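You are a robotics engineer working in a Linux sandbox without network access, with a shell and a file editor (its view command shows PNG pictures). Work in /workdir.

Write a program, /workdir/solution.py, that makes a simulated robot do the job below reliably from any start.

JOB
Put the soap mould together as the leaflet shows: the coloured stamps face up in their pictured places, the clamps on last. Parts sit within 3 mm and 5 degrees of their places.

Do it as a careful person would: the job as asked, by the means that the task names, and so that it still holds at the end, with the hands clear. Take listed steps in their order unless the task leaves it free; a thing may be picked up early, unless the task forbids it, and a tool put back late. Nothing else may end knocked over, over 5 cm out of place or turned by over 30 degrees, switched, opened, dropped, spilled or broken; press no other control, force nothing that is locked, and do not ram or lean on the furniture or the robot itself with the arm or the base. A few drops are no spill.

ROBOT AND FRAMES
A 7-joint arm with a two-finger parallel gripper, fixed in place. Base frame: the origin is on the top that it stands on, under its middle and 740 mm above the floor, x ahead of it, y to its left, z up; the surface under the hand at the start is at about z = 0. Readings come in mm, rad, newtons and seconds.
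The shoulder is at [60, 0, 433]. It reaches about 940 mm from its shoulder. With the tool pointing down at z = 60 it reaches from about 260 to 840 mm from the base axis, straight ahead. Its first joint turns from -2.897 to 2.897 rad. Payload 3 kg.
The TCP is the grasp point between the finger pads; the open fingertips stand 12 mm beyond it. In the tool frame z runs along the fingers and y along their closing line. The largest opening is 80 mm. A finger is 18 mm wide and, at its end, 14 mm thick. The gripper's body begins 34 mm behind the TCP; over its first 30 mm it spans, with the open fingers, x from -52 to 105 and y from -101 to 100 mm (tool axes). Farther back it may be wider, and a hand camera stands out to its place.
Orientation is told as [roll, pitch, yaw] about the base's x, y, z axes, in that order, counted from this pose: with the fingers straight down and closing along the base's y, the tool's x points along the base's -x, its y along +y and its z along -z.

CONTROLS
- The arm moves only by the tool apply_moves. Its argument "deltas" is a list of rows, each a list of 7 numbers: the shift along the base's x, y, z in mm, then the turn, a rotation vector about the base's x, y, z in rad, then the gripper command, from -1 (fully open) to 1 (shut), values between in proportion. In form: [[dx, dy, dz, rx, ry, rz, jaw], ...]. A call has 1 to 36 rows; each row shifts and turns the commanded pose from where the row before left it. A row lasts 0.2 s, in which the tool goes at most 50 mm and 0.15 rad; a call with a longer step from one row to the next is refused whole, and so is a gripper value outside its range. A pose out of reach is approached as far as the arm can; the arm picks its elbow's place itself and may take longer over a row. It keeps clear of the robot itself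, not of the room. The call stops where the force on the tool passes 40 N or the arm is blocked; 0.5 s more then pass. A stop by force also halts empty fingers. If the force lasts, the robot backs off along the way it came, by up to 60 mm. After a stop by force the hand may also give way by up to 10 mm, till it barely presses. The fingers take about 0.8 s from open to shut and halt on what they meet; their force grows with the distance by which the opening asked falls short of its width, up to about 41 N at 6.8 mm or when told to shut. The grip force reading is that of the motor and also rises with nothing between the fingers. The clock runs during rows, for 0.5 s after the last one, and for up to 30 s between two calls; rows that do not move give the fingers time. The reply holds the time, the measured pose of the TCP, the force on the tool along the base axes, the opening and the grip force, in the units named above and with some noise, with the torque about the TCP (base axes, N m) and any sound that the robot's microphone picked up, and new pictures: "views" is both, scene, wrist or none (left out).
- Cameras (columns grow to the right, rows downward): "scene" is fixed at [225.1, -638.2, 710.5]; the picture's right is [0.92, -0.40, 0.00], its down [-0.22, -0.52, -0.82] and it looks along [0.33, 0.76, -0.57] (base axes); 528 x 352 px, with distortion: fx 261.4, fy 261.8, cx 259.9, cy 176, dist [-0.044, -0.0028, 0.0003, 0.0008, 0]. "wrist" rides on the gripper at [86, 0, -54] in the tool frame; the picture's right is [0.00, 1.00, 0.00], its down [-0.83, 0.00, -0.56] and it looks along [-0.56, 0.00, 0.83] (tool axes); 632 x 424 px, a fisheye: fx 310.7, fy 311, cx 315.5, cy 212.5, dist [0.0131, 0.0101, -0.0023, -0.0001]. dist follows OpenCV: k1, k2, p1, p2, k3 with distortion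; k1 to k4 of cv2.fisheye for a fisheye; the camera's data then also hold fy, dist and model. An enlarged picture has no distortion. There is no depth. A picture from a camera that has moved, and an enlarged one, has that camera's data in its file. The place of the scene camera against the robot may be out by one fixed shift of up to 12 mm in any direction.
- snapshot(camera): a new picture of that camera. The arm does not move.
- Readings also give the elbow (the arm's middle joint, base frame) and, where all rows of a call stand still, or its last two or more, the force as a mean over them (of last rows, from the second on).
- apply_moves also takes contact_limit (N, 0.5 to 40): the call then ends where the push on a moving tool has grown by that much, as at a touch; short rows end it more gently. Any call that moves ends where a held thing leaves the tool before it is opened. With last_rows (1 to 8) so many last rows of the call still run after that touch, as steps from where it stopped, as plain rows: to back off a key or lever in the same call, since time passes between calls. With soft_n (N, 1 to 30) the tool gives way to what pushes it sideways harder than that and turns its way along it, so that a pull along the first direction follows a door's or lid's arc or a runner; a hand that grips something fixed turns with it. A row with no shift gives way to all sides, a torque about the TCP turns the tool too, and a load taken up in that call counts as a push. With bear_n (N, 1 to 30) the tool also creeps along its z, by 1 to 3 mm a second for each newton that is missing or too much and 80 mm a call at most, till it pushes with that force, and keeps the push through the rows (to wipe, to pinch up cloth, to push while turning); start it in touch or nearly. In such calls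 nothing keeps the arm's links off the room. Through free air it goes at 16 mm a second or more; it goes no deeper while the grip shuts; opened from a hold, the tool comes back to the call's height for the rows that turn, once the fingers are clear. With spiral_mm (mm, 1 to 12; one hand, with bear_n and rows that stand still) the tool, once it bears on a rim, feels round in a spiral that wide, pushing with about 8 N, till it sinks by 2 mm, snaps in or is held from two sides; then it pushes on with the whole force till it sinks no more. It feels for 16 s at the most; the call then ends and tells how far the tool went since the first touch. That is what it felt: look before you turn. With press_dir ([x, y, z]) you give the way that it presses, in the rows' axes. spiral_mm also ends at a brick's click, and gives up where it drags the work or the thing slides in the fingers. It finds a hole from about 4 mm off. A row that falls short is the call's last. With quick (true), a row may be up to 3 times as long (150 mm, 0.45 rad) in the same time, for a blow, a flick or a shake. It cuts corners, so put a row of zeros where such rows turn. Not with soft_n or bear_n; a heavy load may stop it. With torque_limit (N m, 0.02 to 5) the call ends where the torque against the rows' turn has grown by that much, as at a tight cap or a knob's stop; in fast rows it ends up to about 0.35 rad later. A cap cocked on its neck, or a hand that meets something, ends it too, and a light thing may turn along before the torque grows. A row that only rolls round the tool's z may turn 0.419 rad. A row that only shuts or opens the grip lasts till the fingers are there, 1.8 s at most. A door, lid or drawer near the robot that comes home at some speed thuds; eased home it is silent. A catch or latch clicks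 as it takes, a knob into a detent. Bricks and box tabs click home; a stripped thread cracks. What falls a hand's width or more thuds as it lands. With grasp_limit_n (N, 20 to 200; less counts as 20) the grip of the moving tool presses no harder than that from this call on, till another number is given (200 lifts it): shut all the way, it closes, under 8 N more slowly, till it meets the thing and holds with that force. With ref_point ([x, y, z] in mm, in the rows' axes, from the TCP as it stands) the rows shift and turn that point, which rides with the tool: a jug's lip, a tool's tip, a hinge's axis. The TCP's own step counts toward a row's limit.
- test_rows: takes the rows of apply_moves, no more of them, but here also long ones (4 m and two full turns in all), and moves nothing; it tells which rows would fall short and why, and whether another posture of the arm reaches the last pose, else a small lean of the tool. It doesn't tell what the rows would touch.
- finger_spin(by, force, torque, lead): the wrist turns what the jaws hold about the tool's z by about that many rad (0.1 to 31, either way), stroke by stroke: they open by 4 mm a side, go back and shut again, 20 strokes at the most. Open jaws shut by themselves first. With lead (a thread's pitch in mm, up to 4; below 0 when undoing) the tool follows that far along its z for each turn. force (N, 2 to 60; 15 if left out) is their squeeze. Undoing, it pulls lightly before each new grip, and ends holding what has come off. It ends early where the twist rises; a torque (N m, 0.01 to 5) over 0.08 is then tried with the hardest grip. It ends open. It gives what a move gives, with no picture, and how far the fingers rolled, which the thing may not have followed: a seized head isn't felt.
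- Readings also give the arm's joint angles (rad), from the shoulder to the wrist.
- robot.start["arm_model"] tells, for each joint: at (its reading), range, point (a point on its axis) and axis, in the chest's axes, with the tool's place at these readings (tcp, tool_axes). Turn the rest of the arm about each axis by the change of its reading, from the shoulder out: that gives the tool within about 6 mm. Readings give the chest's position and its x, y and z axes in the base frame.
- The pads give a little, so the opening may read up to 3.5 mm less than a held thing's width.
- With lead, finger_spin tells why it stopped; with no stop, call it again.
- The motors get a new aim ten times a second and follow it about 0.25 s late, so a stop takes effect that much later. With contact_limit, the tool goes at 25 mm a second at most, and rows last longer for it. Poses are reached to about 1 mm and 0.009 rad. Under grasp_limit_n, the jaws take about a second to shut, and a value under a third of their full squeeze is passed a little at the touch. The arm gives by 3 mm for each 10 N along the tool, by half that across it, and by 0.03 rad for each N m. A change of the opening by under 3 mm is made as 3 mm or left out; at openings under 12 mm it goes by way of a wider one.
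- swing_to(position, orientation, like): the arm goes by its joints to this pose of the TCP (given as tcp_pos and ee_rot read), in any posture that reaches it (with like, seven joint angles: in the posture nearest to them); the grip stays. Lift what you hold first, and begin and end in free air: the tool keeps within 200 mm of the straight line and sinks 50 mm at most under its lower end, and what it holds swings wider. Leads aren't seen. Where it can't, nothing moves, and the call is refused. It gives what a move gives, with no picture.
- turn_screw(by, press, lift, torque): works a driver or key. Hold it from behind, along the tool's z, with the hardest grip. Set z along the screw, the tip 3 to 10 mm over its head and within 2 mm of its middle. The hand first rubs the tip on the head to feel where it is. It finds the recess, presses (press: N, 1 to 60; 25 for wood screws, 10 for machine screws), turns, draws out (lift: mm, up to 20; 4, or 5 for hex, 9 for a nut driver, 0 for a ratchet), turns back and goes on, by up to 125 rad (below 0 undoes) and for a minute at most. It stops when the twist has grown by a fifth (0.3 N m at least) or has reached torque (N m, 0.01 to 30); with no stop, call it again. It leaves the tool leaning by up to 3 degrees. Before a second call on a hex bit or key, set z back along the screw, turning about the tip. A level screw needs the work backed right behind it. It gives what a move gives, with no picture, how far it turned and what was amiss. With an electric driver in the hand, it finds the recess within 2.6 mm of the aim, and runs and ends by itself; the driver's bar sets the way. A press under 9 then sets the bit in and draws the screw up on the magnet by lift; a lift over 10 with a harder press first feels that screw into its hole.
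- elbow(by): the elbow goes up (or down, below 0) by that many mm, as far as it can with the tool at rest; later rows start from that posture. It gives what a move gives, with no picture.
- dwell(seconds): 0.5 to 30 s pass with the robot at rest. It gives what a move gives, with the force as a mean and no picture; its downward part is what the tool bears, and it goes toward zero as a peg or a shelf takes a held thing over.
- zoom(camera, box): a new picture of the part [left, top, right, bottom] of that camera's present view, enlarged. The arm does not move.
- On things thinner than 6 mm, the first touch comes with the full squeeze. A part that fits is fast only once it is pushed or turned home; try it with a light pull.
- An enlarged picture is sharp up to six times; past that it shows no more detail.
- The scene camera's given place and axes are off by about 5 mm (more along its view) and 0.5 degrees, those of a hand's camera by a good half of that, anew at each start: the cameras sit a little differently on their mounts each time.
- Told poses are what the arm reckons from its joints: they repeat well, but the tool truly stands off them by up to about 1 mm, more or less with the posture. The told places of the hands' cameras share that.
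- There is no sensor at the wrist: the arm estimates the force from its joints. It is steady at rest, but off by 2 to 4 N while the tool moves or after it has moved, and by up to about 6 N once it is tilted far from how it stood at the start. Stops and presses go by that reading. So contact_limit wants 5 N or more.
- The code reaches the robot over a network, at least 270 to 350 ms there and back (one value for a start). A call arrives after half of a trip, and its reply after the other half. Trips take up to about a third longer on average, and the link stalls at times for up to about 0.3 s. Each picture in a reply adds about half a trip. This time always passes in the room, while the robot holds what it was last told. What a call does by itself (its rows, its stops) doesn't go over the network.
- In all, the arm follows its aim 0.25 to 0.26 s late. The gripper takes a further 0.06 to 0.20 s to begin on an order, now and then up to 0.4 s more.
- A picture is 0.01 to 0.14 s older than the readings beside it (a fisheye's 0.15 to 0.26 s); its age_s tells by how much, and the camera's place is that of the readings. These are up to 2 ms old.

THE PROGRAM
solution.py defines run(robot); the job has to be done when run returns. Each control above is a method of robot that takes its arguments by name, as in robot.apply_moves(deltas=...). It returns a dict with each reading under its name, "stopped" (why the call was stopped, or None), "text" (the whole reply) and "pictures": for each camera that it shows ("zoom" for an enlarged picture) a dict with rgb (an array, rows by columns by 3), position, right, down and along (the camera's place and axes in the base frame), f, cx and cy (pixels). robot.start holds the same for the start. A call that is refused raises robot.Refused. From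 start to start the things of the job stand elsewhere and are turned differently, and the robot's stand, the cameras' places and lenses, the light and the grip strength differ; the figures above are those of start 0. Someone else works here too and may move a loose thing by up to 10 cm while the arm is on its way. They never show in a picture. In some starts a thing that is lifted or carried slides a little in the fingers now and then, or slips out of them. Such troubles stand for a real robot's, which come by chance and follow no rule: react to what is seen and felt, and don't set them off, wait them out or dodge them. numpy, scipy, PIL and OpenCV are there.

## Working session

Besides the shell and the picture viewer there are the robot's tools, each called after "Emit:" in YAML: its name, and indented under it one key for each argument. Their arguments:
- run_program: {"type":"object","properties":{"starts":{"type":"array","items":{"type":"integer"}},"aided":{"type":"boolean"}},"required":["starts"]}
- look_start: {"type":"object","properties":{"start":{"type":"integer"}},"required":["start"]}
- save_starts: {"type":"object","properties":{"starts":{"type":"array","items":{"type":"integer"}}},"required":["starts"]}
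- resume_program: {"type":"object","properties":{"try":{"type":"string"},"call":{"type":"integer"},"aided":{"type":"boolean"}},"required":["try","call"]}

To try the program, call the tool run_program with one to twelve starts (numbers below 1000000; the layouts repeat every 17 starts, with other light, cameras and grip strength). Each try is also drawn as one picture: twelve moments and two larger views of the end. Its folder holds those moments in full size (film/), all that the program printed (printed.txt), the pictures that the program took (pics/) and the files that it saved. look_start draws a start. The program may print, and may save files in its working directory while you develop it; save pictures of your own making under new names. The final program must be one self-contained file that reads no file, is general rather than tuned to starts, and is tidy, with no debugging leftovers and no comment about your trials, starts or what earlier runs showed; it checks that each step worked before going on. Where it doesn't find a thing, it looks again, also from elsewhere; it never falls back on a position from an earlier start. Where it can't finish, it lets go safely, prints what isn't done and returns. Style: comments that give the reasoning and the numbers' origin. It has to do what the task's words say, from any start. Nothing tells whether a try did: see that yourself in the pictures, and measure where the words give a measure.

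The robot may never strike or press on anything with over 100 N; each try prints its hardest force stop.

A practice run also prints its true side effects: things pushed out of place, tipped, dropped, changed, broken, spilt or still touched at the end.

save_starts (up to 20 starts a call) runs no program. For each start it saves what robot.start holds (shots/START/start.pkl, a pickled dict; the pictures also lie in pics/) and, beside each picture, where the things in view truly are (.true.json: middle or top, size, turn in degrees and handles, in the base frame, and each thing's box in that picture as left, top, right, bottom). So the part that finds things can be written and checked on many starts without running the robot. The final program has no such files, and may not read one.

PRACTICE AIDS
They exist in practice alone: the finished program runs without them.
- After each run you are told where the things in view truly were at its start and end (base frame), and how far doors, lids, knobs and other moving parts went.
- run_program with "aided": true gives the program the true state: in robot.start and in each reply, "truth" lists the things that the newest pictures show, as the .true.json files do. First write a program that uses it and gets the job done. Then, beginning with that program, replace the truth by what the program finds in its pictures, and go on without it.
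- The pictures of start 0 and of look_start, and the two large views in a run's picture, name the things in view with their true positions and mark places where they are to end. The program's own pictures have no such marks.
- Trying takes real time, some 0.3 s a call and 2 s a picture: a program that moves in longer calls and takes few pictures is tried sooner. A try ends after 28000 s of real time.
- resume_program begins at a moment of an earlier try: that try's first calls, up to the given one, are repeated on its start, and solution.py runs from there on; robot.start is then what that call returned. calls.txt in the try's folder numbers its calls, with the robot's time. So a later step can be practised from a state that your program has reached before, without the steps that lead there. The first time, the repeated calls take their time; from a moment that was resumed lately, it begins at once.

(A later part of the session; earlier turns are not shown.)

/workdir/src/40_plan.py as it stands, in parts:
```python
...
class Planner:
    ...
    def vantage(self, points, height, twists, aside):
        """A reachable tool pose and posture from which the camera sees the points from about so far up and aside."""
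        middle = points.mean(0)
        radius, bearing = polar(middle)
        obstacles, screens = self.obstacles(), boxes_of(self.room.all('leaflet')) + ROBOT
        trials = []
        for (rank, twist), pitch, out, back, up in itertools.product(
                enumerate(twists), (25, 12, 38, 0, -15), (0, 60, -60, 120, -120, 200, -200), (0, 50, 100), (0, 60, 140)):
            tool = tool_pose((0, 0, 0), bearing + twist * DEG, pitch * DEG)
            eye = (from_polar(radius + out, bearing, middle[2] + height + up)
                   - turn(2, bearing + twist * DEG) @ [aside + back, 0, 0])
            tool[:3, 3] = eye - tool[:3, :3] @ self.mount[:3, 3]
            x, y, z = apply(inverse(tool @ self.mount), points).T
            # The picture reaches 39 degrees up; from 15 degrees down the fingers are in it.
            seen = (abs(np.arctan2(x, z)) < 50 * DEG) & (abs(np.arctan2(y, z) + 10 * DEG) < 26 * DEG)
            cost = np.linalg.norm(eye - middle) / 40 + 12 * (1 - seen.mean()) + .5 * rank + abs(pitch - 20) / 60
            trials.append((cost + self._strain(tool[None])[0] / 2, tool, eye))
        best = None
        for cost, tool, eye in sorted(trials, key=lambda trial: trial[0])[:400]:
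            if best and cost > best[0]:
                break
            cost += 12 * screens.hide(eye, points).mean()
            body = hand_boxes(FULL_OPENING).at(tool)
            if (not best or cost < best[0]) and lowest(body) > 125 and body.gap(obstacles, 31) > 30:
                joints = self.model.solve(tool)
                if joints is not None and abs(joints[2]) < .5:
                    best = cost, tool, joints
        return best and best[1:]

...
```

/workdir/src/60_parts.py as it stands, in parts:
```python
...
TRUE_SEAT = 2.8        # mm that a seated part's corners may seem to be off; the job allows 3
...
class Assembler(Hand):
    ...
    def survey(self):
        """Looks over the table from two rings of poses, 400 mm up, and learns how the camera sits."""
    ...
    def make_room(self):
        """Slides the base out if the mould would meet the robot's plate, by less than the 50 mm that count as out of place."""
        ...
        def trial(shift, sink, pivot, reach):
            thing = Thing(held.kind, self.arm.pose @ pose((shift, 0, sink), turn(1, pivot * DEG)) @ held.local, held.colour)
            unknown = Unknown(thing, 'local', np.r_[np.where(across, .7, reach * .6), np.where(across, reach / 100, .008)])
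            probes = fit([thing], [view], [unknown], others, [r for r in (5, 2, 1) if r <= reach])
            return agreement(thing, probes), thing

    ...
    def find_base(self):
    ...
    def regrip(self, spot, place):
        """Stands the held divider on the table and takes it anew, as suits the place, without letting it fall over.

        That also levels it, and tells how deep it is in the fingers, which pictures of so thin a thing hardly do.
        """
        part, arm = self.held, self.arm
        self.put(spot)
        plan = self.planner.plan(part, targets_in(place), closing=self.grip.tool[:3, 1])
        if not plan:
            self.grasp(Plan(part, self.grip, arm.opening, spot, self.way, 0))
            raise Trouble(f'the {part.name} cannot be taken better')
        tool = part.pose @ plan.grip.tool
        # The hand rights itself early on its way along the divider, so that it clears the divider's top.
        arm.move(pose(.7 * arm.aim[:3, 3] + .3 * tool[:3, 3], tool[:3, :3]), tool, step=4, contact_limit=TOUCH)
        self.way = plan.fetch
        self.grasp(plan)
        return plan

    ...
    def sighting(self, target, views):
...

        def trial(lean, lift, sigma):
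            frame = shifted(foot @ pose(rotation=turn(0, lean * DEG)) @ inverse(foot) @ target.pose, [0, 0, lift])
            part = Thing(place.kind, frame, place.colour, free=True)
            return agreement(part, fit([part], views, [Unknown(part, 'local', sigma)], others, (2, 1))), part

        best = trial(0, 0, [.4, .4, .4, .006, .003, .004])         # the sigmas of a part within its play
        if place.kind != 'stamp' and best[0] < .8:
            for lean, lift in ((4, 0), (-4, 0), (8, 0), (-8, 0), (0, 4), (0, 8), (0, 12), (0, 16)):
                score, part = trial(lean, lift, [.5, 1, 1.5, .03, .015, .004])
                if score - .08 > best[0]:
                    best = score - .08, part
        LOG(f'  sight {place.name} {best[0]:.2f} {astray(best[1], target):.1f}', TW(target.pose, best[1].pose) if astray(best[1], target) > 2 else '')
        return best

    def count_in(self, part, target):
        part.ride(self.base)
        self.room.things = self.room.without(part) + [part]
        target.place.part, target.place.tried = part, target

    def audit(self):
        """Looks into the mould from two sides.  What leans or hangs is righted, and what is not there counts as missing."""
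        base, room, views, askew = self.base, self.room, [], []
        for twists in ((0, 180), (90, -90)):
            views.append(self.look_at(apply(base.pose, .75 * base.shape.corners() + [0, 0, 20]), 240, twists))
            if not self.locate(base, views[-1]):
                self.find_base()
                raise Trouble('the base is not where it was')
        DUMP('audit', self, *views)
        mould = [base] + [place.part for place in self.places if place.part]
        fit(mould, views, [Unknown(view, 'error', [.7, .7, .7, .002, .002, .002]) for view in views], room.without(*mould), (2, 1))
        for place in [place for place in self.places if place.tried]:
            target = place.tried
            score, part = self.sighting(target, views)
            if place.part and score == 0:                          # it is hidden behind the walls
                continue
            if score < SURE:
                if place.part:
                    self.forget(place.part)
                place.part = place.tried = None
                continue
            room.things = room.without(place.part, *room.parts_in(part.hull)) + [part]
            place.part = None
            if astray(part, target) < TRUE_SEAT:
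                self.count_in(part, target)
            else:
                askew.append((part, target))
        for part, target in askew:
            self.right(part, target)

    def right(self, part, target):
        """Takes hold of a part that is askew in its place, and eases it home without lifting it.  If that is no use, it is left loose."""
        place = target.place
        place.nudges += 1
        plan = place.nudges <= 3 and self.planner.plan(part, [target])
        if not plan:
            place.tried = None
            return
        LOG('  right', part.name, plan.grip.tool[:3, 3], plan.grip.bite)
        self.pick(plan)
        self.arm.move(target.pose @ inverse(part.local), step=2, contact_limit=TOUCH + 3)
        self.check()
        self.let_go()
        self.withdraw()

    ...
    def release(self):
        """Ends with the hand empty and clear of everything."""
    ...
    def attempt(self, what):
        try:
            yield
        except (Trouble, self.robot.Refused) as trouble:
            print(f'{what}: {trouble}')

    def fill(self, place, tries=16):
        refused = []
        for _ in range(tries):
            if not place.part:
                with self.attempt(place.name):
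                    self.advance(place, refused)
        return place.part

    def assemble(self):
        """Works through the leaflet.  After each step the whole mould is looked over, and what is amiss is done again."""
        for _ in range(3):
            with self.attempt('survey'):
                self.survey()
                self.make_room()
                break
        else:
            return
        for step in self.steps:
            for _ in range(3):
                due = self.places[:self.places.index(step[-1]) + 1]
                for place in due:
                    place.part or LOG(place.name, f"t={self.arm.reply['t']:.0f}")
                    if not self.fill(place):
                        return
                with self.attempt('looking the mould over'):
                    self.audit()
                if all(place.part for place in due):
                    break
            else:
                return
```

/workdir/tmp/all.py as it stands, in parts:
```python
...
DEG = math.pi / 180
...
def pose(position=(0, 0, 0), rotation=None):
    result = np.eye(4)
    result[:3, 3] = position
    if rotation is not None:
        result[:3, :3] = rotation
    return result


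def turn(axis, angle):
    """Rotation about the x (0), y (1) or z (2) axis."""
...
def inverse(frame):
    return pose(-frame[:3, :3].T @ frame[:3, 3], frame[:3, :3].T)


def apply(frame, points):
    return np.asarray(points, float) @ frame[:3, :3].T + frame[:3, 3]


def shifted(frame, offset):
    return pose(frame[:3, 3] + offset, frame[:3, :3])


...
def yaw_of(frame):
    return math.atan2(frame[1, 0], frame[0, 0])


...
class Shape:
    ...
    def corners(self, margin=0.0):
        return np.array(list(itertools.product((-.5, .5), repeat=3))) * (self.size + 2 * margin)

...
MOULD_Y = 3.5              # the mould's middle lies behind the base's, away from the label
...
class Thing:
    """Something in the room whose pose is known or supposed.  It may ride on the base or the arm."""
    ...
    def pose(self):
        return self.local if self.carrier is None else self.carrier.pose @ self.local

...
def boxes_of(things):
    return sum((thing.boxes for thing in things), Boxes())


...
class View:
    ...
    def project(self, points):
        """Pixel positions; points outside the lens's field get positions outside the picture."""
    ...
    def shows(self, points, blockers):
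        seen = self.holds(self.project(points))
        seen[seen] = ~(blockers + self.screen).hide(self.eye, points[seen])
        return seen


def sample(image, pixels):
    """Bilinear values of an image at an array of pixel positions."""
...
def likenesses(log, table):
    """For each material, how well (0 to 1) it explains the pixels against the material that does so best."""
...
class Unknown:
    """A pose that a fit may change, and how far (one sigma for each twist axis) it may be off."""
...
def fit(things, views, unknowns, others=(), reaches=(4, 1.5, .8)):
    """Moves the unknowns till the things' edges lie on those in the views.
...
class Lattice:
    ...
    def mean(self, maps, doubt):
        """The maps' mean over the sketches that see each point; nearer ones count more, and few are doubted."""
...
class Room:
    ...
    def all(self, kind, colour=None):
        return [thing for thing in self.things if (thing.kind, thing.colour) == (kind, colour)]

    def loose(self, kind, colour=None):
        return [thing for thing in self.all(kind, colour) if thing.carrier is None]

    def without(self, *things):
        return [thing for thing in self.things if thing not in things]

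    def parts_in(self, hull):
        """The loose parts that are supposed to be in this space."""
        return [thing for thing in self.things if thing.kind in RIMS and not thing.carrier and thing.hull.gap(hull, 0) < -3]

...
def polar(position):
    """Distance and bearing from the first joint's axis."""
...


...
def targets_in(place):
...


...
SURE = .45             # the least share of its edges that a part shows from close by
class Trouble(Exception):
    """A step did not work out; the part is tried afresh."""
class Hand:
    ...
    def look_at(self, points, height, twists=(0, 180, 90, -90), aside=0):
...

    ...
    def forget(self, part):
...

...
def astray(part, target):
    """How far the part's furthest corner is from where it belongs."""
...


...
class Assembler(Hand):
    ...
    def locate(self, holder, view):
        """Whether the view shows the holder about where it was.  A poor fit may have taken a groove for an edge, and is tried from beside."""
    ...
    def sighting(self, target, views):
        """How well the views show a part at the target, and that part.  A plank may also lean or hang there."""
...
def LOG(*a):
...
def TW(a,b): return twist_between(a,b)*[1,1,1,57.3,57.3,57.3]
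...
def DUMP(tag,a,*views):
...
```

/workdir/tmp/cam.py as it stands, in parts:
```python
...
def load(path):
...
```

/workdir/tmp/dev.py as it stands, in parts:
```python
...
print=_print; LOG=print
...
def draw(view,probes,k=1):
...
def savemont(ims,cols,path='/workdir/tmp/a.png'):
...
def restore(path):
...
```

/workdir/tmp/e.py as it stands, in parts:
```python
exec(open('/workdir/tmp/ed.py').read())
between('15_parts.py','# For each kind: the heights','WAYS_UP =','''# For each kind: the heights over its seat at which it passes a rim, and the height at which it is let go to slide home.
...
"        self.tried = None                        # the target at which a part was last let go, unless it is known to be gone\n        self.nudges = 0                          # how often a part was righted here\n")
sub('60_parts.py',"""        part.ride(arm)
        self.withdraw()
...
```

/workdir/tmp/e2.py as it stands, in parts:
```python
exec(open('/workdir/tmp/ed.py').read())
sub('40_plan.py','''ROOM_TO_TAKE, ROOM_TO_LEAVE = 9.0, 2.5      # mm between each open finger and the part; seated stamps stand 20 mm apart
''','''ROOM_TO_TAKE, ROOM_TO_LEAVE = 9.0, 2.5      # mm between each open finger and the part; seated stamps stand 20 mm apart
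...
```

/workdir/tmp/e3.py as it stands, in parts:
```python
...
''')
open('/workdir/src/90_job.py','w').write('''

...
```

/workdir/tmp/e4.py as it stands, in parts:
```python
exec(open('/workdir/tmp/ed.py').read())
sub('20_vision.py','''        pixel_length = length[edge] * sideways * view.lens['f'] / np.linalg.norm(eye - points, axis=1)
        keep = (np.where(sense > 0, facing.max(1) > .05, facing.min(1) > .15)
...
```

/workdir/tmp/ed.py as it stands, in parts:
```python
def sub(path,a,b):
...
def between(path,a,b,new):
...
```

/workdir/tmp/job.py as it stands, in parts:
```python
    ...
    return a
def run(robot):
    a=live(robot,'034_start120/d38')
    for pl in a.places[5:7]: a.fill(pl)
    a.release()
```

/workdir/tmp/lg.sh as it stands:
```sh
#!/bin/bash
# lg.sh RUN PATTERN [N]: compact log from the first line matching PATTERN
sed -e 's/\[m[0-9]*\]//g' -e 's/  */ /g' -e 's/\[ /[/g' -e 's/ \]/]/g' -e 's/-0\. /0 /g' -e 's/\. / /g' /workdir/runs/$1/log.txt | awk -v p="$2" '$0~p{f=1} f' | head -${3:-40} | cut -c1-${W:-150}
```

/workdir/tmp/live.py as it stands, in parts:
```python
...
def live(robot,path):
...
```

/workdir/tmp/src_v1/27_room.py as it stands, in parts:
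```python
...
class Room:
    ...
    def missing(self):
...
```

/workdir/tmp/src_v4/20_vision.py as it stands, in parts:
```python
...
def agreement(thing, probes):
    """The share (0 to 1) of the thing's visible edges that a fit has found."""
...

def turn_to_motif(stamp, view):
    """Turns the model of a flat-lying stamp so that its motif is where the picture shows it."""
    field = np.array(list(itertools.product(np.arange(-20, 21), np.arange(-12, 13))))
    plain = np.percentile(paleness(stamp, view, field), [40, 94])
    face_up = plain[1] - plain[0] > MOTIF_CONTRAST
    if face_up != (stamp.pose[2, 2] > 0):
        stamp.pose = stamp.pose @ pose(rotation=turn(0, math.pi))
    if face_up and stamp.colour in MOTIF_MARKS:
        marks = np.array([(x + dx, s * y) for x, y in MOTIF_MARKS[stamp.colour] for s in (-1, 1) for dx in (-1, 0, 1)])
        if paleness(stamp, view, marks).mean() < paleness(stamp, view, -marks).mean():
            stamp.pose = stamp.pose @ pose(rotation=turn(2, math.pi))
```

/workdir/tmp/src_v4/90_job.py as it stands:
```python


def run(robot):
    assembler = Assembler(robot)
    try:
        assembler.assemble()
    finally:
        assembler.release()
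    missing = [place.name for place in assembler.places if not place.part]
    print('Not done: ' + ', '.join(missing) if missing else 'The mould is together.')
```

```bash
cd /workdir && cat > tmp/t3.py <<'E'
exec(open('/workdir/tmp/dev.py').read())
import collections
A=pickle.load(open('tmp/audits.pkl','rb'))
R=collections.defaultdict(list); LOG=lambda *x:None; ims=[]
for run,ds in A.items():
    for k,d in enumerate(ds):
        a,v1=restore(f'runs/{run}/d{d}'); _,v2=restore(f'runs/{run}/d{d+1}'); v2[0].camera=a.camera; views=v1+v2
        ok=[a.locate(a.base,v) for v in views]
        mould=[a.base]+[p.part for p in a.places if p.part]
        fit(mould, views, [Unknown(view, 'error', [.7, .7, .7, .002, .002, .002]) for view in views], a.room.without(*mould), (2, 1))
        nxt=next((p.kind for p in a.places if not p.part),None)
        for p in a.places:
            if p.part or p.kind==nxt:
                t=p.tried or targets_in(p)[0]; s,part=a.sighting(t,views)
                if p.kind=='stamp':
                    pts=apply(part.pose,[(x,y,6) for x in range(-24,25,6) for y in range(-14,15,7)])
                    L=np.concatenate([likenesses(sample(v.log,v.project(pts[v.shows(pts,boxes_of(a.room.without(p.part)))])),a.camera.table)[p.colour] for v in views])
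                    R[p.colour,bool(p.part),k>=5].append((s,L.mean()))
                    if p.part and s<.47: print(run,d,p.name,f'{s:.2f} {L.mean():.2f}')
                elif p.part and astray(part,t)>2:
                    print(run,d,p.name,f'{s:.2f}',TW(t.pose,part.pose))
                    if len(ims)<4 and astray(part,t)>3:
                        pr=fit([part],views,[Unknown(part,'local',[1e-4]*6)],a.room.without(p.part),(1,))
                        for v in views:
                            c=v.project(part.pose[:3,3]); im=draw(v,pr,2.5); x,y=(c*2.5).astype(int); ims.append(im[max(0,y-280):y+280,max(0,x-350):x+350])
for k in sorted(R):
    x=np.array(R[k]); print(k,len(x),'score',np.percentile(x[:,0],[0,50,100]),'col',np.percentile(x[:,1],[0,50,100]))
savemont(ims,2)
E
python3 tmp/t3.py
```

```text
036_start128 89 end 0.65 [ 0.13  1.12  4.08 -0.39  0.11  0.09]
036_start128 89 end 0.74 [ 0.15 -0.93  2.68 -0.66  0.14 -0.06]
036_start128 98 end 0.76 [ 0.12 -0.85  2.64 -0.93  0.27 -0.  ]
036_start128 116 side 0.61 [ 0.22 -1.57  0.35  4.25 -0.01 -0.03]
036_start128 116 short divider 0.84 [ 0.02  0.21  7.97  0.19  0.03 -0.  ]
036_start129 108 end 0.75 [-1.31 -0.08  1.28 -0.09  0.19  0.03]
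036_start122 94 end 0.73 [ 0.11  0.07 -2.73  2.89  0.07 -0.03]
036_start122 103 end 0.75 [-0.01  1.17  5.69 -0.67  0.07 -0.04]
034_start121 81 end 0.72 [-0.44  1.45 -5.46  0.74 -0.07 -0.07]
034_start121 81 end 0.78 [ 0.16  0.42 -2.37  3.62  0.28  0.08]
034_start121 91 end 0.79 [ 0.04  0.37 -2.4   3.69 -0.15 -0.01]
036_start130 59 green stamp 0.43 0.00
036_start130 59 purple stamp 0.45 0.00
036_start130 89 end 0.74 [-0.18  0.07 -2.98  3.06 -0.31 -0.06]
036_start130 98 blue stamp 0.42 0.00
036_start130 98 end 0.72 [-0.15  1.37 -5.02  0.43 -0.04 -0.07]
034_start119 72 green stamp 0.44 0.00
034_start119 72 purple stamp 0.42 0.00
034_start119 88 purple stamp 0.42 0.00
034_start119 138 pink stamp 0.39 0.00
034_start119 138 yellow stamp 0.42 0.00
034_start119 138 green stamp 0.47 0.00
034_start119 138 purple stamp 0.43 0.00
034_start119 138 end 0.74 [-0.41  1.37 -4.59  0.29  0.23 -0.11]
034_start119 157 yellow stamp 0.38 0.00
034_start119 157 blue stamp 0.41 0.00
034_start124 91 end 0.79 [-0.11  0.03 -2.26  3.7   0.03  0.07]
034_start124 109 end 0.79 [-0.1  -0.74 -2.41  0.67  0.25  0.06]
('blue', False, False) 10 score [0.1  0.31 0.4 ] col [0. 0. 0.]
('blue', True, False) 40 score [0.42 0.9  0.92] col [0. 1. 1.]
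('blue', True, True) 16 score [0.41 0.83 0.9 ] col [0. 1. 1.]
('green', False, False) 10 score [0.15 0.24 0.31] col [0. 0. 0.]
('green', True, False) 40 score [0.43 0.87 0.9 ] col [0. 1. 1.]
('green', True, True) 16 score [0.47 0.62 0.74] col [0.   0.92 0.96]
('orange', True, False) 50 score [0.51 0.75 0.89] col [0.   0.99 1.  ]
('orange', True, True) 16 score [0.51 0.69 0.81] col [0.   0.81 0.91]
('pink', True, False) 50 score [0.55 0.8  0.89] col [0. 1. 1.]
('pink', True, True) 16 score [0.39 0.74 0.88] col [0.   0.95 1.  ]
('purple', False, False) 10 score [0.16 0.32 0.38] col [0. 0. 0.]
('purple', True, False) 40 score [0.42 0.88 0.9 ] col [0. 1. 1.]
('purple', True, True) 16 score [0.43 0.88 0.89] col [0. 1. 1.]
('yellow', True, False) 50 score [0.49 0.79 0.93] col [0. 1. 1.]
('yellow', True, True) 16 score [0.38 0.77 0.9 ] col [0.   0.91 0.99]
```

View /workdir/tmp/a.png

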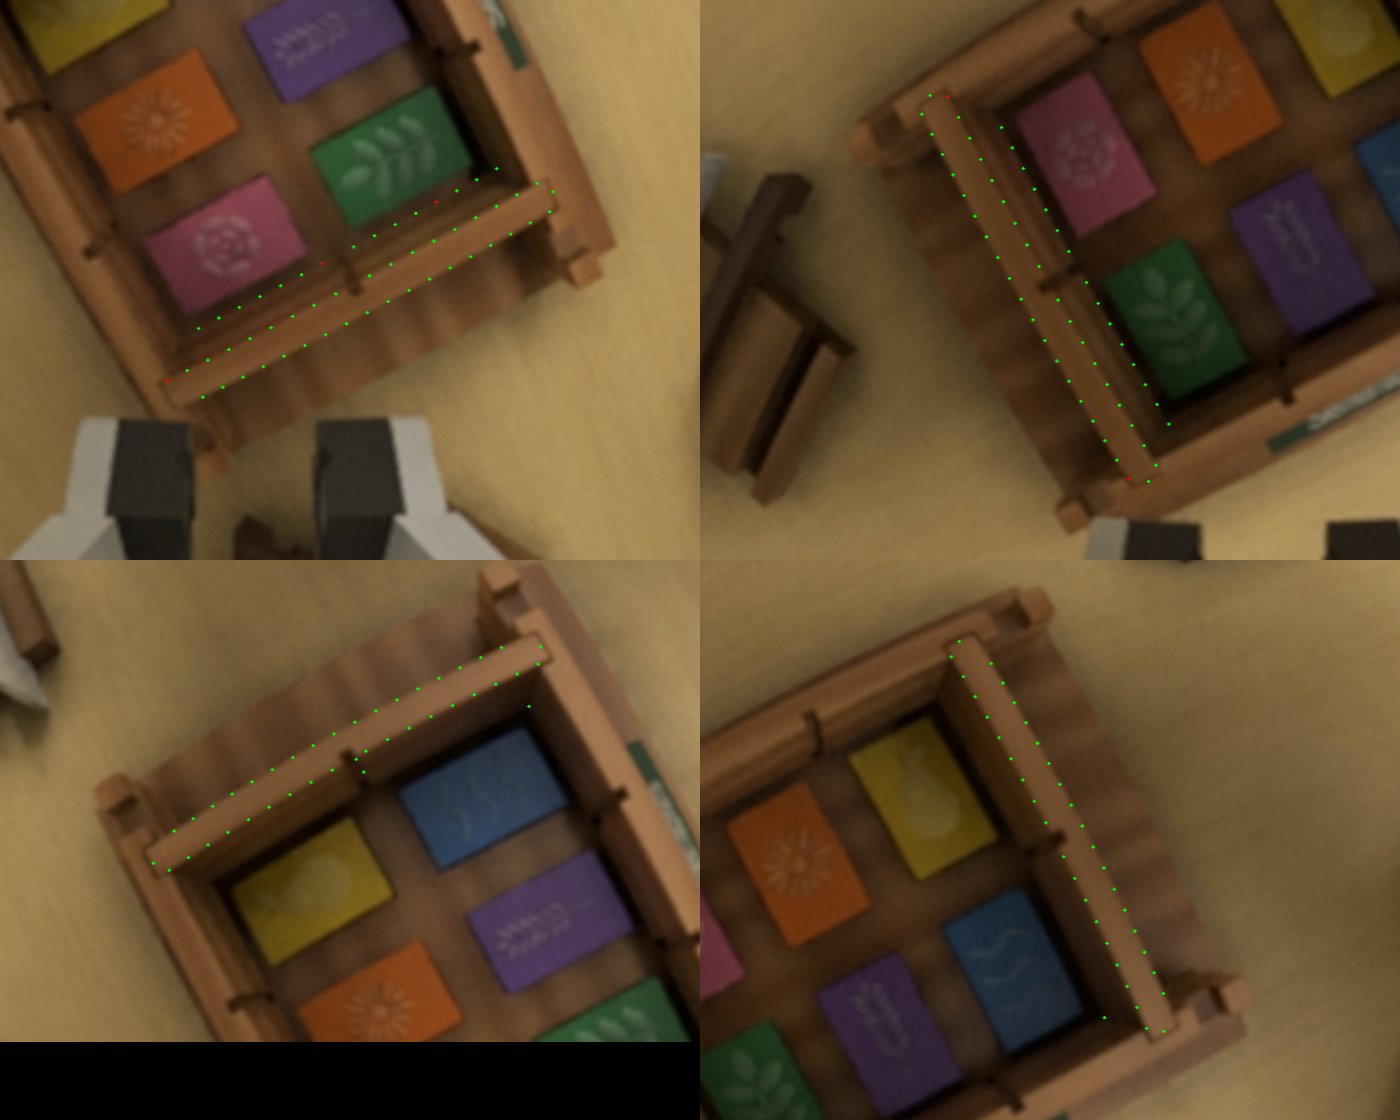

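```bash
cd /workdir && python3 - <<'E'
exec(open('/workdir/tmp/ed.py').read())
sub('40_plan.py','''            cost = np.linalg.norm(eye - middle) / 40 + 12''','''            cost = math.hypot(out, aside + back, height + up) / 40 + 12''')
between('60_parts.py','''        def trial(lean, lift, sigma):''','''    def count_in''','''        def trial(lean, lift, sigma):
            frame = shifted(foot @ pose(rotation=turn(0, lean * DEG)) @ inverse(foot) @ target.pose, [0, 0, lift])
            part = Thing(place.kind, frame, place.colour, free=True)
            return agreement(part, fit([part], views, [Unknown(part, 'local', sigma)], others, (2, 1))), part

        best = trial(0, 0, [.4, .4, .4, .012, .003, .004])         # the sigmas of a part within its play
        if place.kind == 'stamp':
            # An empty pocket has much the same edges as a stamp, but not its colour.
            best = best[0] * min(1, 2 * own_colour(best[1], views, boxes_of(others))), best[1]
        elif best[0] < .8:
            for lean, lift in ((4, 0), (-4, 0), (8, 0), (-8, 0), (0, 4), (0, 8), (0, 12), (0, 16)):
                score, part = trial(lean, lift, [.5, 1, 1.5, .03, .015, .004])
                if score - .08 > best[0] and part.pose[2, 3] > target.pose[2, 3] - 1:
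                    best = score - .08, part
        LOG(f'  sight {place.name} {best[0]:.2f} {astray(best[1], target):.1f}', TW(target.pose, best[1].pose) if astray(best[1], target) > 2 else '')
        return best

''')
between('60_parts.py','''    def audit(self):''','''    def right(self''','''    def audit(self):
        """Looks into the mould.  What leans or hangs is righted, and what is not there counts as missing."""
        base, room, views, askew = self.base, self.room, [], []
        # From two opposite corners the height of every plank shows.  The hand can turn to one such pair at least.
        corner = (math.degrees(yaw_of(base.pose) - polar(base.pose[:3, 3])[1]) + 135) % 90 - 90
        for twist in (corner, corner + 180):
            views.append(self.look_at(apply(base.pose, .75 * base.shape.corners() + [0, 0, 20]), 240, [twist], 80))
            if not self.locate(base, views[-1]):
                self.find_base()
                raise Trouble('the base is not where it was')
        DUMP('audit', self, *views)
        mould = [base] + [place.part for place in self.places if place.part]
        fit(mould, views, [Unknown(view, 'error', [.7, .7, .7, .002, .002, .002]) for view in views], room.without(*mould), (2, 1))
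        # Between the dividers the stamps lie in deep shade, and nothing can move them any more.
        walled = any(place.part for place in self.places if place.kind == 'long divider')
        for place in [place for place in self.places if place.tried and not (walled and place.kind == 'stamp')]:
            target = place.tried
            score, part = self.sighting(target, views)
            if score < SURE:
                if place.part:
                    self.forget(place.part)
                place.part = place.tried = None
                continue
            room.things = room.without(place.part, *room.parts_in(part.hull)) + [part]
            place.part = None
            if astray(part, target) < TRUE_SEAT:
                self.count_in(part, target)
            else:
                askew.append((part, target))
        for part, target in askew:
            self.right(part, target)

''')
sub('60_parts.py','''        """Takes hold of a part that is askew in its place, and eases it home without lifting it.  If that is no use, it is left loose."""''','''        """Takes hold of a part that is askew in its place, and eases it home without lifting it."""''')
sub('60_parts.py','''        if not plan:
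            place.tried = None
            return
        LOG('  right''','''        if not plan:
            # It is then taken out and put in afresh, unless later parts are built on it.
            if not any(later.part for later in self.places[self.places.index(place):] if later.kind != place.kind):
                place.tried = None
            return
        LOG('  right''')
sub('20_vision.py','''def turn_to_motif(stamp, view):''','''def own_colour(stamp, views, blockers):
    """The share of a level stamp's top that has the stamp's colour in the views."""
    top = apply(stamp.pose, [(x, y, 6) for x in range(-24, 25, 6) for y in range(-14, 15, 7)])
    colours = np.concatenate([sample(view.log, view.project(top))[view.shows(top, blockers)] for view in views])
    return likenesses(colours, views[0].camera.table)[stamp.colour].sum() / max(len(colours), 1)


def turn_to_motif(stamp, view):''')
E
cat tmp/live.py; cat build.sh; cat tmp/callof.py; python3 tmp/callof.py 036_start128 116; python3 tmp/callof.py 036_start131 123;  python3 tmp/callof.py 036_start127 73 116; python3 tmp/callof.py 036_start130 116
```

```text
# live(robot,'RUN/dN') -> an Assembler in the dumped state, for resume_program jobs
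def live(robot,path):
    s=pickle.load(open('/workdir/runs/'+path+'.pkl','rb')); robot.start={**s['start'],**robot.start}
    a=Assembler(robot); a.camera.offset=s['offset']; a.camera.table=s['table']; a.room.outline=s['outline']; a.room.walls=Boxes(**s['walls'])
    T=a.room.things=[Thing(k,p,c) for k,c,p,_ in s['things']]; k=T.index(a.room.all('base')[0]); a.base.pose=T[k].pose; T[k]=a.base
    for t,(_,_,_,c) in zip(T,s['things']):
        if c: t.ride(a.base if c=='base' else a.arm)
        if c=='arm': a.held=t; a.arm.opening=0; a.held_at=a.arm.pose[:3,3]
    for p,i in zip(a.places,s['places']): p.part=T[i] if i>=0 else None; p.tried=p.part and min(targets_in(p),key=lambda t:astray(p.part,t))
    if s['grip']: a.grip=Grip.__new__(Grip); vars(a.grip).update(s['grip'])
    if not a.held: a.arm.opening=a.arm.width
    if 'aim' in s: a.arm.aim=s['aim']; a.way=s['way'] and Way(**s['way'])
    return a
#!/bin/sh
# concatenates the sources; an optional argument replaces the job module (for experiments)
cd /workdir
if [ -n "$1" ]; then cat $(ls src/*.py | grep -v 90_) "$1" > solution.py; else cat src/*.py > solution.py; fi
# callof.py RUN d.. : the call that took the dump's last view
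import pickle,sys,glob,json,numpy as np
R='/workdir/runs/'+sys.argv[1]
calls=[l.split()[0] for l in open(R+'/calls.txt') if 'snapshot' in l or 'zoom' in l]
pics=[json.load(open(f)) for f in sorted(glob.glob(R+'/pics/*.json'),key=lambda f:int(f.split('/')[-1].split('_')[0])) if 'true' not in f and '/000_' not in f]
calls=calls[len(calls)-len(pics):]
for d in sys.argv[2:]:
    s=pickle.load(open(f'{R}/d{d}.pkl','rb')); l=s['views'][-1][0]
    print(d,s['tag'],[c for c,p in zip(calls,pics) if np.allclose(p['position'],l['position'],atol=.051) and np.allclose(p['down'],l['down'],atol=2e-4)])
116 audit ['547']
123 audit ['575']
73 audit ['339']
116 audit ['499']
116 audit ['535']
```

```bash
cd /workdir && python3 - <<'E'
exec(open('/workdir/tmp/ed.py').read())
between('60_parts.py','''    def assemble(self):''',None,'''    def prepare(self):
        for _ in range(3):
            with self.attempt('survey'):
                self.survey()
                self.make_room()
                return True
        return False

    def work_through(self, due):
        """Fills the places, then looks the whole mould over and does again what is amiss.  Returns whether all is well."""
        for _ in range(4):
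            for place in due:
                place.part or LOG(place.name, f"t={self.arm.reply['t']:.0f}")
                if not self.fill(place):
                    return False
            with self.attempt('looking the mould over'):
                self.audit()
                if all(place.part for place in due):
                    return True
        return False

    def assemble(self):
        """Follows the leaflet, step by step.  Returns whether the mould is together."""
        return self.prepare() and all(self.work_through(self.places[:self.places.index(step[-1]) + 1]) for step in self.steps)
''')
open('/workdir/src/90_job.py','w').write('''

def run(robot):
    assembler = Assembler(robot)
    try:
        done = assembler.assemble()
    finally:
        assembler.release()
    missing = [place.name for place in assembler.places if not place.part]
    print('The mould is together.' if done else 'Not done: ' + ', '.join(missing or ['the last check of the mould']))
''')
s=open('/workdir/tmp/live.py').read()
s=s.replace("""T[k]=a.base
""","""T[k]=a.base
    if s['places'][0]>=0 and astray(T[s['places'][0]],min(targets_in(a.places[0]),key=lambda t:astray(T[s['places'][0]],t)))>20: a.base.pose=a.base.pose@pose((0,2*MOULD_Y,0),turn(2,math.pi))
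""")
s+='''def live_any(robot,paths):
    return live(robot,min(paths,key=lambda p:np.linalg.norm(pickle.load(open('/workdir/runs/'+p+'.pkl','rb'))['pose'][:3,3]-robot.start['tcp_pos'])))
def go_on(a):
    done=[k for k,st in enumerate(a.steps) if all(p.part for p in st)]
    ok=all(a.work_through(a.places[:a.places.index(st[-1])+1]) for st in a.steps[done[-1] if done else 0:])
    a.release(); print('done',ok,[p.name for p in a.places if not p.part])
'''
open('/workdir/tmp/live.py','w').write(s)
E
cat tmp/live.py > tmp/job.py; cat >> tmp/job.py <<'E'
def run(robot):
    go_on(live_any(robot,['036_start128/d116','036_start131/d123','036_start130/d116']))
E
./build.sh tmp/job.py && python3 -c "import solution"
```

```text
(no output)
```

Emit:
resume_program:
  try: "036_start131"
  call: 575
  aided: true

```text
start 131: the program ran to its end; ended at 1348 s after 86 calls; force stops 0; side effects: none; picture: runs/037_start131/film.png
truly, at the start (base frame, mm): pink soap stamp middle [324.0, -33.0, 6.0], turned 42.0 degrees; orange soap stamp middle [168.0, -215.0, 6.0], turned -57.0 degrees; yellow soap stamp middle [433.0, -421.0, 6.0], turned 117.0 degrees; green soap stamp middle [310.0, -368.0, 6.0], turned 12.0 degrees; purple soap stamp middle [571.0, -81.0, 6.0], turned -63.0 degrees; blue soap stamp middle [228.0, 49.0, 6.0], turned -135.0 degrees; dark mould clamp middle [747.0, 401.0, 20.0], turned 43.0 degrees; dark mould clamp middle [739.0, 329.0, 20.0], turned -138.0 degrees; long divider middle [772.0, 293.0, 29.0], turned -138.0 degrees; mould side middle [804.0, 258.0, 33.0], turned -138.0 degrees; mould side middle [836.0, 222.0, 33.0], turned 42.0 degrees; short divider middle [376.0, -184.0, 29.0], turned -147.0 degrees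; short divider middle [398.0, -219.0, 29.0], turned -147.0 degrees; mould end middle [421.0, -254.0, 29.0], turned -147.0 degrees; mould end middle [444.0, -290.0, 29.0], turned -147.0 degrees; slotted rest middle [410.0, -237.0, 10.0], turned -147.0 degrees
truly, at the end (base frame, mm): pink soap stamp middle [553.0, 92.0, 26.0], turned 45.0 degrees; orange soap stamp middle [513.0, 52.0, 26.0], turned -135.0 degrees; yellow soap stamp middle [474.0, 13.0, 26.0], turned -135.0 degrees; green soap stamp middle [499.0, 146.0, 26.0], turned -135.0 degrees; purple soap stamp middle [459.0, 106.0, 26.0], turned -135.0 degrees; blue soap stamp middle [420.0, 67.0, 26.0], turned -135.0 degrees; dark mould clamp middle [409.0, 2.0, 62.0], turned 135.0 degrees; dark mould clamp middle [563.0, 157.0, 62.0], turned 135.0 degrees; long divider middle [486.0, 79.0, 47.0], turned -135.0 degrees; mould side middle [543.0, 23.0, 43.0], turned 45.0 degrees; mould side middle [430.0, 136.0, 43.0], turned -135.0 degrees; short divider middle [506.0, 99.0, 47.0], turned 135.0 degrees; short divider middle [466.0, 59.0, 47.0], turned 135.0 degrees; mould end middle [548.0, 142.0, 47.0], turned 135.0 degrees; mould end middle [424.0, 17.0, 47.0], turned -45.0 degrees; soap mould base middle [484.0, 82.0, 12.0], turned -135.0 degrees
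done True []
```

```bash
cd /workdir && W=200 tmp/lg.sh 037_start131 'sight|right|!!|STOP|locate|near|width' 70
```

```text
 locate 0.59 0 0 [0.1 -0.7 -0.7 -0.1 0 0.4]
 locate 0.66 0 0 [0.2 -1.2 0.3 -0.1 -0.2 -0.1]
[d1] sight side 0.82 0.6 
 sight side 0.63 8.2 [0.4 -3.7 0.8 9 0 0.]
 sight end 0.72 0.7 
 sight end 0.77 0.9 
 sight long divider 0.80 0.7 
 sight short divider 0.80 0.8 
 sight short divider 0.77 1.0 
 right side [-10 0 19.] 20
[d2] near 0.83 [-0.6 1.2 -0.1 -0.1 0.1 -0.1]
 width 12.0
side t=1194
 locate 0.65 0 0 [-0.1 1.5 -0.2 0.1 0.1 0.]
 locate 0.60 0 0 [0 -1.4 0 -0.1 -0.2 -0.1]
[d3] sight side 0.80 0.6 
 sight side 0.76 0.8 
 sight end 0.70 0.4 
 sight end 0.75 0.8 
 sight long divider 0.80 0.8 
 sight short divider 0.87 0.8 
 sight short divider 0.77 1.0 
 locate 0.66 0 0 [0 1.2 0.1 0.1 0.2 0.]
 locate 0.63 0 0 [-0.1 -1.1 0.4 -0.1 -0.2 -0.]
[d4] sight side 0.79 0.4 
 sight side 0.75 0.7 
 sight end 0.73 0.3 
 sight end 0.72 0.8 
 sight long divider 0.89 0.8 
 sight short divider 0.88 0.7 
 sight short divider 0.77 0.9 
clamp t=1216
[d5] inspect 0.49 [740 328 21.5] up [0 0 1.] [-0.8 -0.3 0.6 -0.2 -0.3 180.]
 true-est [0.1 -1.4 -1.5] tilt 0 est 0.2
 plan 2.5 seat [21 0 17.4] lean 10 bite 10
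[d6] near 0.77 [-0.1 -0.2 -0.7 0 0 -0.1]
 width 11.4
[d7] held 0.79 [-0.9 -0.2 -0.9 0 0.8 0.]
 true-est [1.1 0.6 0.2] tilt 1 est 1.0
 locate 0.74 0 0 [0.6 1.1 -0.3 0 -0.1 -0.]
[d8] held 0.79 [0.6 0.1 -0.6 0.1 -0.1 -0.1]
 true-est [0.8 0.1 0.9] tilt 0 est 0.2
 try (0.8, 0, 0) base 0.78 above 28.8/inf beside 0.6 [0.2 0.5 28.6 0.1 -0.1 0.1] None [-1.2 -1 1.8]
[d9] held 0.77 [-0.4 0.1 0 0 -0.1 0.1]
 true-est [1 0.3 0.9] tilt 1 est 0.2
 try (0.8, 0, 0) base 0.81 above 14.7/18.2 beside 0.4 [0.3 0.1 14.3 -0.3 -0.2 0.1] None [0.8 0.1 2.8]
[d10] held 0.78 [0.2 -0.3 0.2 -0.1 0 -0.]
 true-est [1 0.1 0.7] tilt 0 est 0.2
 try (0.8, 0, 0) base 0.78 above 5.5/8.5 beside 1.0 [0.9 -0.1 5.4 -0.3 0 0.1] None [0.6 -2.6 2.9]
[d11] sight clamp 0.78 0.3 
clamp t=1276
[d12] inspect 0.41 [748.3 401.2 21.] up [-0.1 0 1.] [0.4 0.7 -0.1 0 0.1 -0.]
 true-est [-1.1 0.7 -1.] tilt 3 est 3.4
 plan 3.2 seat [-22.1 0 18.4] lean 17 bite 10
[d13] near 0.81 [-0.2 -0.4 -0.1 0 0.1 -0.1]
 width 11.4
[d14] held 0.76 [0 0.2 -2.5 -0.2 2.7 -0.1]
 true-est [-0.1 0.5 -1.2] tilt 3 est 2.4
 locate 0.71 0 0 [-0.1 -1 -0.1 -0.1 0.2 0.2]
[d15] held 0.74 [0 -0.3 -1 -0.2 0.2 -0.]
 true-est [-0.2 0.3 -0.5] tilt 0 est 0.4
 try (0.8, 0, 0) base 0.42 above 28.2/inf beside 0.9 [0.9 0.1 27.8 -0.3 0.2 -0.1] None [-0.7 -0.5 0.8]
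[d16] held 0.75 [0 0.6 -0.2 0.3 0.4 0.4]
 true-est [-0.1 0.2 0.3] tilt 1 est 0.6
 try (0.8, 0, 0) base 0.53 above 15.0/18.2 beside 1.7 [-0.2 0.9 13.9 0.5 0.6 0.3] None [0.1 -3.1 1.7]
[d17] held 0.80 [0.1 0.2 -0.7 0.2 0.1 -0.]
 true-est [-0.6 -0.2 1.4] tilt 1 est 0.2
 try (0.8, 0, 0) base 0.59 above 4.7/8.5 beside 1.2 [0.8 0.5 4.7 0.3 0 0.1] None [-1.3 -0.9 0.9]
[d18] sight clamp 0.77 0.4 
 locate 0.66 0 0 [0.2 1 -0.8 0.1 0 -0.1]
```

Emit:
resume_program:
  try: "036_start130"
  call: 535
  aided: true

```text
start 130: the program ran to its end; ended at 1321 s after 109 calls; force stops 0; side effects: none; picture: runs/038_start130/film.png
truly, at the start (base frame, mm): pink soap stamp middle [485.0, 54.0, 6.0], turned 113.0 degrees; orange soap stamp middle [295.0, -251.0, 6.0], turned 169.0 degrees; yellow soap stamp middle [631.0, -50.0, 6.0], turned 84.0 degrees; green soap stamp middle [219.0, -191.0, 6.0], turned -73.0 degrees; purple soap stamp middle [267.0, -24.0, 6.0], turned -57.0 degrees; blue soap stamp middle [454.0, -224.0, 6.0], turned -138.0 degrees; dark mould clamp middle [184.0, 524.0, 14.0], turned 64.0 degrees; dark mould clamp middle [351.0, 526.0, 20.0], turned -77.0 degrees; long divider middle [398.0, 537.0, 29.0], turned -77.0 degrees; mould side middle [444.0, 548.0, 33.0], turned -77.0 degrees; mould side middle [491.0, 559.0, 33.0], turned 103.0 degrees; short divider middle [412.0, -92.0, 29.0], turned -89.0 degrees; short divider middle [454.0, -91.0, 29.0], turned -89.0 degrees; mould end middle [496.0, -91.0, 29.0], turned -89.0 degrees; mould end middle [538.0, -90.0, 29.0], turned -89.0 degrees; slotted rest middle [398.0, 537.0, 10.0], turned -77.0 degrees
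truly, at the end (base frame, mm): pink soap stamp middle [326.0, 256.0, 26.0], turned 90.0 degrees; orange soap stamp middle [326.0, 200.0, 26.0], turned 90.0 degrees; yellow soap stamp middle [325.0, 144.0, 26.0], turned -90.0 degrees; green soap stamp middle [249.0, 256.0, 26.0], turned -90.0 degrees; purple soap stamp middle [249.0, 200.0, 26.0], turned -90.0 degrees; blue soap stamp middle [250.0, 144.0, 26.0], turned -91.0 degrees; dark mould clamp middle [288.0, 309.0, 62.0], turned -180.0 degrees; dark mould clamp middle [288.0, 91.0, 62.0], turned 0.0 degrees; long divider middle [287.0, 200.0, 47.0], turned -90.0 degrees; mould side middle [207.0, 200.0, 43.0], turned -90.0 degrees; mould side middle [367.0, 200.0, 43.0], turned 90.0 degrees; short divider middle [287.0, 172.0, 47.0], turned -180.0 degrees; short divider middle [287.0, 228.0, 47.0], turned 0.0 degrees; mould end middle [287.0, 112.0, 47.0], turned 0.0 degrees; mould end middle [287.0, 288.0, 47.0], turned -180.0 degrees; soap mould base middle [284.0, 200.0, 12.0], turned -90.0 degrees
clamp: the clamp slipped out
done True []
```

```bash
cd /workdir; W=160 tmp/lg.sh 038_start130 'sight side|right|!!|STOP' 20; grep -n -B7 -A3 "STOP" runs/036_start122/log.txt | cut -c1-170 | tail -32; python3 tmp/sd.py 036_start122 82 83 84 85
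```

```text
[d1] sight side 0.67 0.6 
 sight side 0.60 7.7 [0.1 -3.5 0.9 8.2 0 -0.1]
 sight end 0.65 0.2 
 sight end 0.62 0.9 
 sight long divider 0.86 1.2 
 sight short divider 0.86 0.2 
 sight short divider 0.86 0.7 
 right side [-136 0 13.9] 6
[d2] near 0.76 [0.3 0.4 -0.5 0 0 0.1]
 width 11.5
side t=1114
 locate 0.64 0 0 [0.3 0.3 -0.5 0 -0.1 0.2]
 locate 0.57 0 0 [-0.5 -0.5 0.3 0 0.1 -0.1]
[d3] sight side 0.70 0.5 
 sight side 0.66 0.6 
 sight end 0.68 0.3 
 sight end 0.59 0.3 
 sight long divider 0.76 1.0 
 sight short divider 0.88 0.2 
 sight short divider 0.82 0.7 
128-[d47]  inspect 0.91 [269.5 -63.4   5.4] up [-0.  0.  1.] [-1.3 -1.   0.1  0.2 -0.1 -0.4]
129-    true-est [ 0.4 -0.7  0.7] tilt 0 est 0.3
130-  plan 4.3 aside [1.  0.  8.9] lean 10 bite 10
131-[d48]  near 0.89 [ 0.1 -0.1  0.1  0.  -0.1 -0. ]
132-  width 35.2
133-[d49]  held 0.87 [ 0.1  0.1 -0.3 -0.2 -0.6  0.1]
134-    true-est [-0.4 -0.5  0.8] tilt 0 est 0.8
135:  STOP stopped in row 2: the force on the tool passed its limit at 41 N (the readings are from af [ 418.5 -300.    13.4]
136-[d50]  inspect 0.84 [ 417.8 -299.7    5.6] up [-0.  0.  1.] [ 0.5  0.4  0.1  1.4  0.  -0.1]
137-    true-est [ 0.3 -0.1  0.4] tilt 0 est 1.4
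138-  plan 3.9 seat [-1.   0.  12.9] lean 10 bite 6
--
217-  width 45.2
218-  refused 7 [-0.2  0.6  0.   1.9 -0.1  1.2 -3.3] [ 0.   0.5 -0.2  2.1 -1.   1.2 -0.6] [ 550.9 -125.8  174.6] [ 526.8 -205.7  207. ]
219-[d81]  held 0.75 [-0.4  0.  -0.4  0.2  0.2  0.1]
220-    true-est [ 0.5 -0.3  0.3] tilt 90 est 89.9
221-[d82]  inspect 0.46 [ 522.5 -215.7   79. ] up [-1.  0.  0.] [ 0.  -0.3  0.1 -0.5 -0.1  0.1]
222-    true-est [-0.  -0.5 -0.3] tilt 90 est 89.9
223-  plan 5.3 aside [-3.9  0.  18. ] lean 50 bite 20
224:  STOP stopped in row 8: the arm was blocked (hand on something outside); the commanded pose is n [ 534.9 -222.3  132.2]
225-!! end: stopped in row 8: the arm was blocked (hand on something outside); the commanded pose is now the measured one
226-[d83]  inspect 0.44 [ 522.8 -215.5   78.7] up [-1.  0.  0.] [ 0.3  0.3  0.3  0.1 -0.  -0.1]
227-    true-est [-0.3 -0.8 -0.5] tilt 90 est 89.9
228-  plan 6.2 aside [-23.9   0.   18. ] lean 50 bite 20
229:  STOP stopped in row 8: the arm was blocked (hand on something outside); the commanded pose is n [ 534.1 -221.1  154.8]
230-!! end: stopped in row 8: the arm was blocked (hand on something outside); the commanded pose is now the measured one
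231-[d84]  inspect 0.48 [ 522.3 -215.6   79.7] up [-1. -0.  0.] [-1.  -0.3 -0.4  0.2 -0.  -0.1]
232-    true-est [ 0.7 -0.5 -0.1] tilt 90 est 89.9
```

```bash
cd /workdir && python3 tmp/callof.py 036_start122 49 82 83; grep -n "blocked\|41 N" runs/036_start122/calls.txt | cut -c1-200 | head; n=$(python3 tmp/callof.py 036_start122 49 | grep -o "[0-9]*'" | head -1 | tr -d "'"); awk -v n=$n '$1>=n && $1<=n+5' runs/036_start122/calls.txt | cut -c1-330; n=$(python3 tmp/callof.py 036_start122 82 | grep -o "[0-9]*'" | head -1 | tr -d "'"); awk -v n=$n '$1>=n && $1<=n+5' runs/036_start122/calls.txt | cut -c1-330; sed -n 232,245p runs/036_start122/log.txt | cut -c1-150
```

```text
49 held ['286']
82 examine ['435']
83 examine ['443']
1 1.5 s apply_moves
2 4.3 s swing_to
3 4.7 s snapshot
4 7.1 s swing_to
5 7.5 s snapshot
1 1.5 s apply_moves
2 4.3 s swing_to
3 4.7 s snapshot
4 7.1 s swing_to
5 7.5 s snapshot
    true-est [ 0.7 -0.5 -0.1] tilt 90 est 89.9
  plan 6.3 aside [-87.9   0.    3. ] lean 30 bite 6
[d85]  near 0.86 [ 0.8 -0.2 -0.   0.4 -0.1  0. ]
  width 10.8
[d86]  held 0.85 [ 0.4  0.3 -0.2  0.2  0.3 -0. ]
    true-est [ 0.2  0.3 -0.2] tilt 180 est 0.5
[d87]  inspect 0.72 [ 522.1 -215.9   21.7] up [ 0. -0.  1.] [-0.7 -0.7 -1.3 -1.2 -2.4 -0.2]
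    true-est [0.9 0.5 1.3] tilt 180 est 2.7
  plan 2.5 seat [10.  0. 15.] lean 3 bite 20
[d88]  near 0.68 [0.1 0.  1.2 0.4 1.3 0.3]
  width 12.0
[d89]  held 0.83 [-0.1 -0.1  0.2 -0.1  0.6 -0.2]
    true-est [-0.2 -0.  -0.8] tilt 179 est 0.8
[m52]  locate 0.74 0 0 [-0.2 -0.1  0.2  0.   0.1 -0.1]
```

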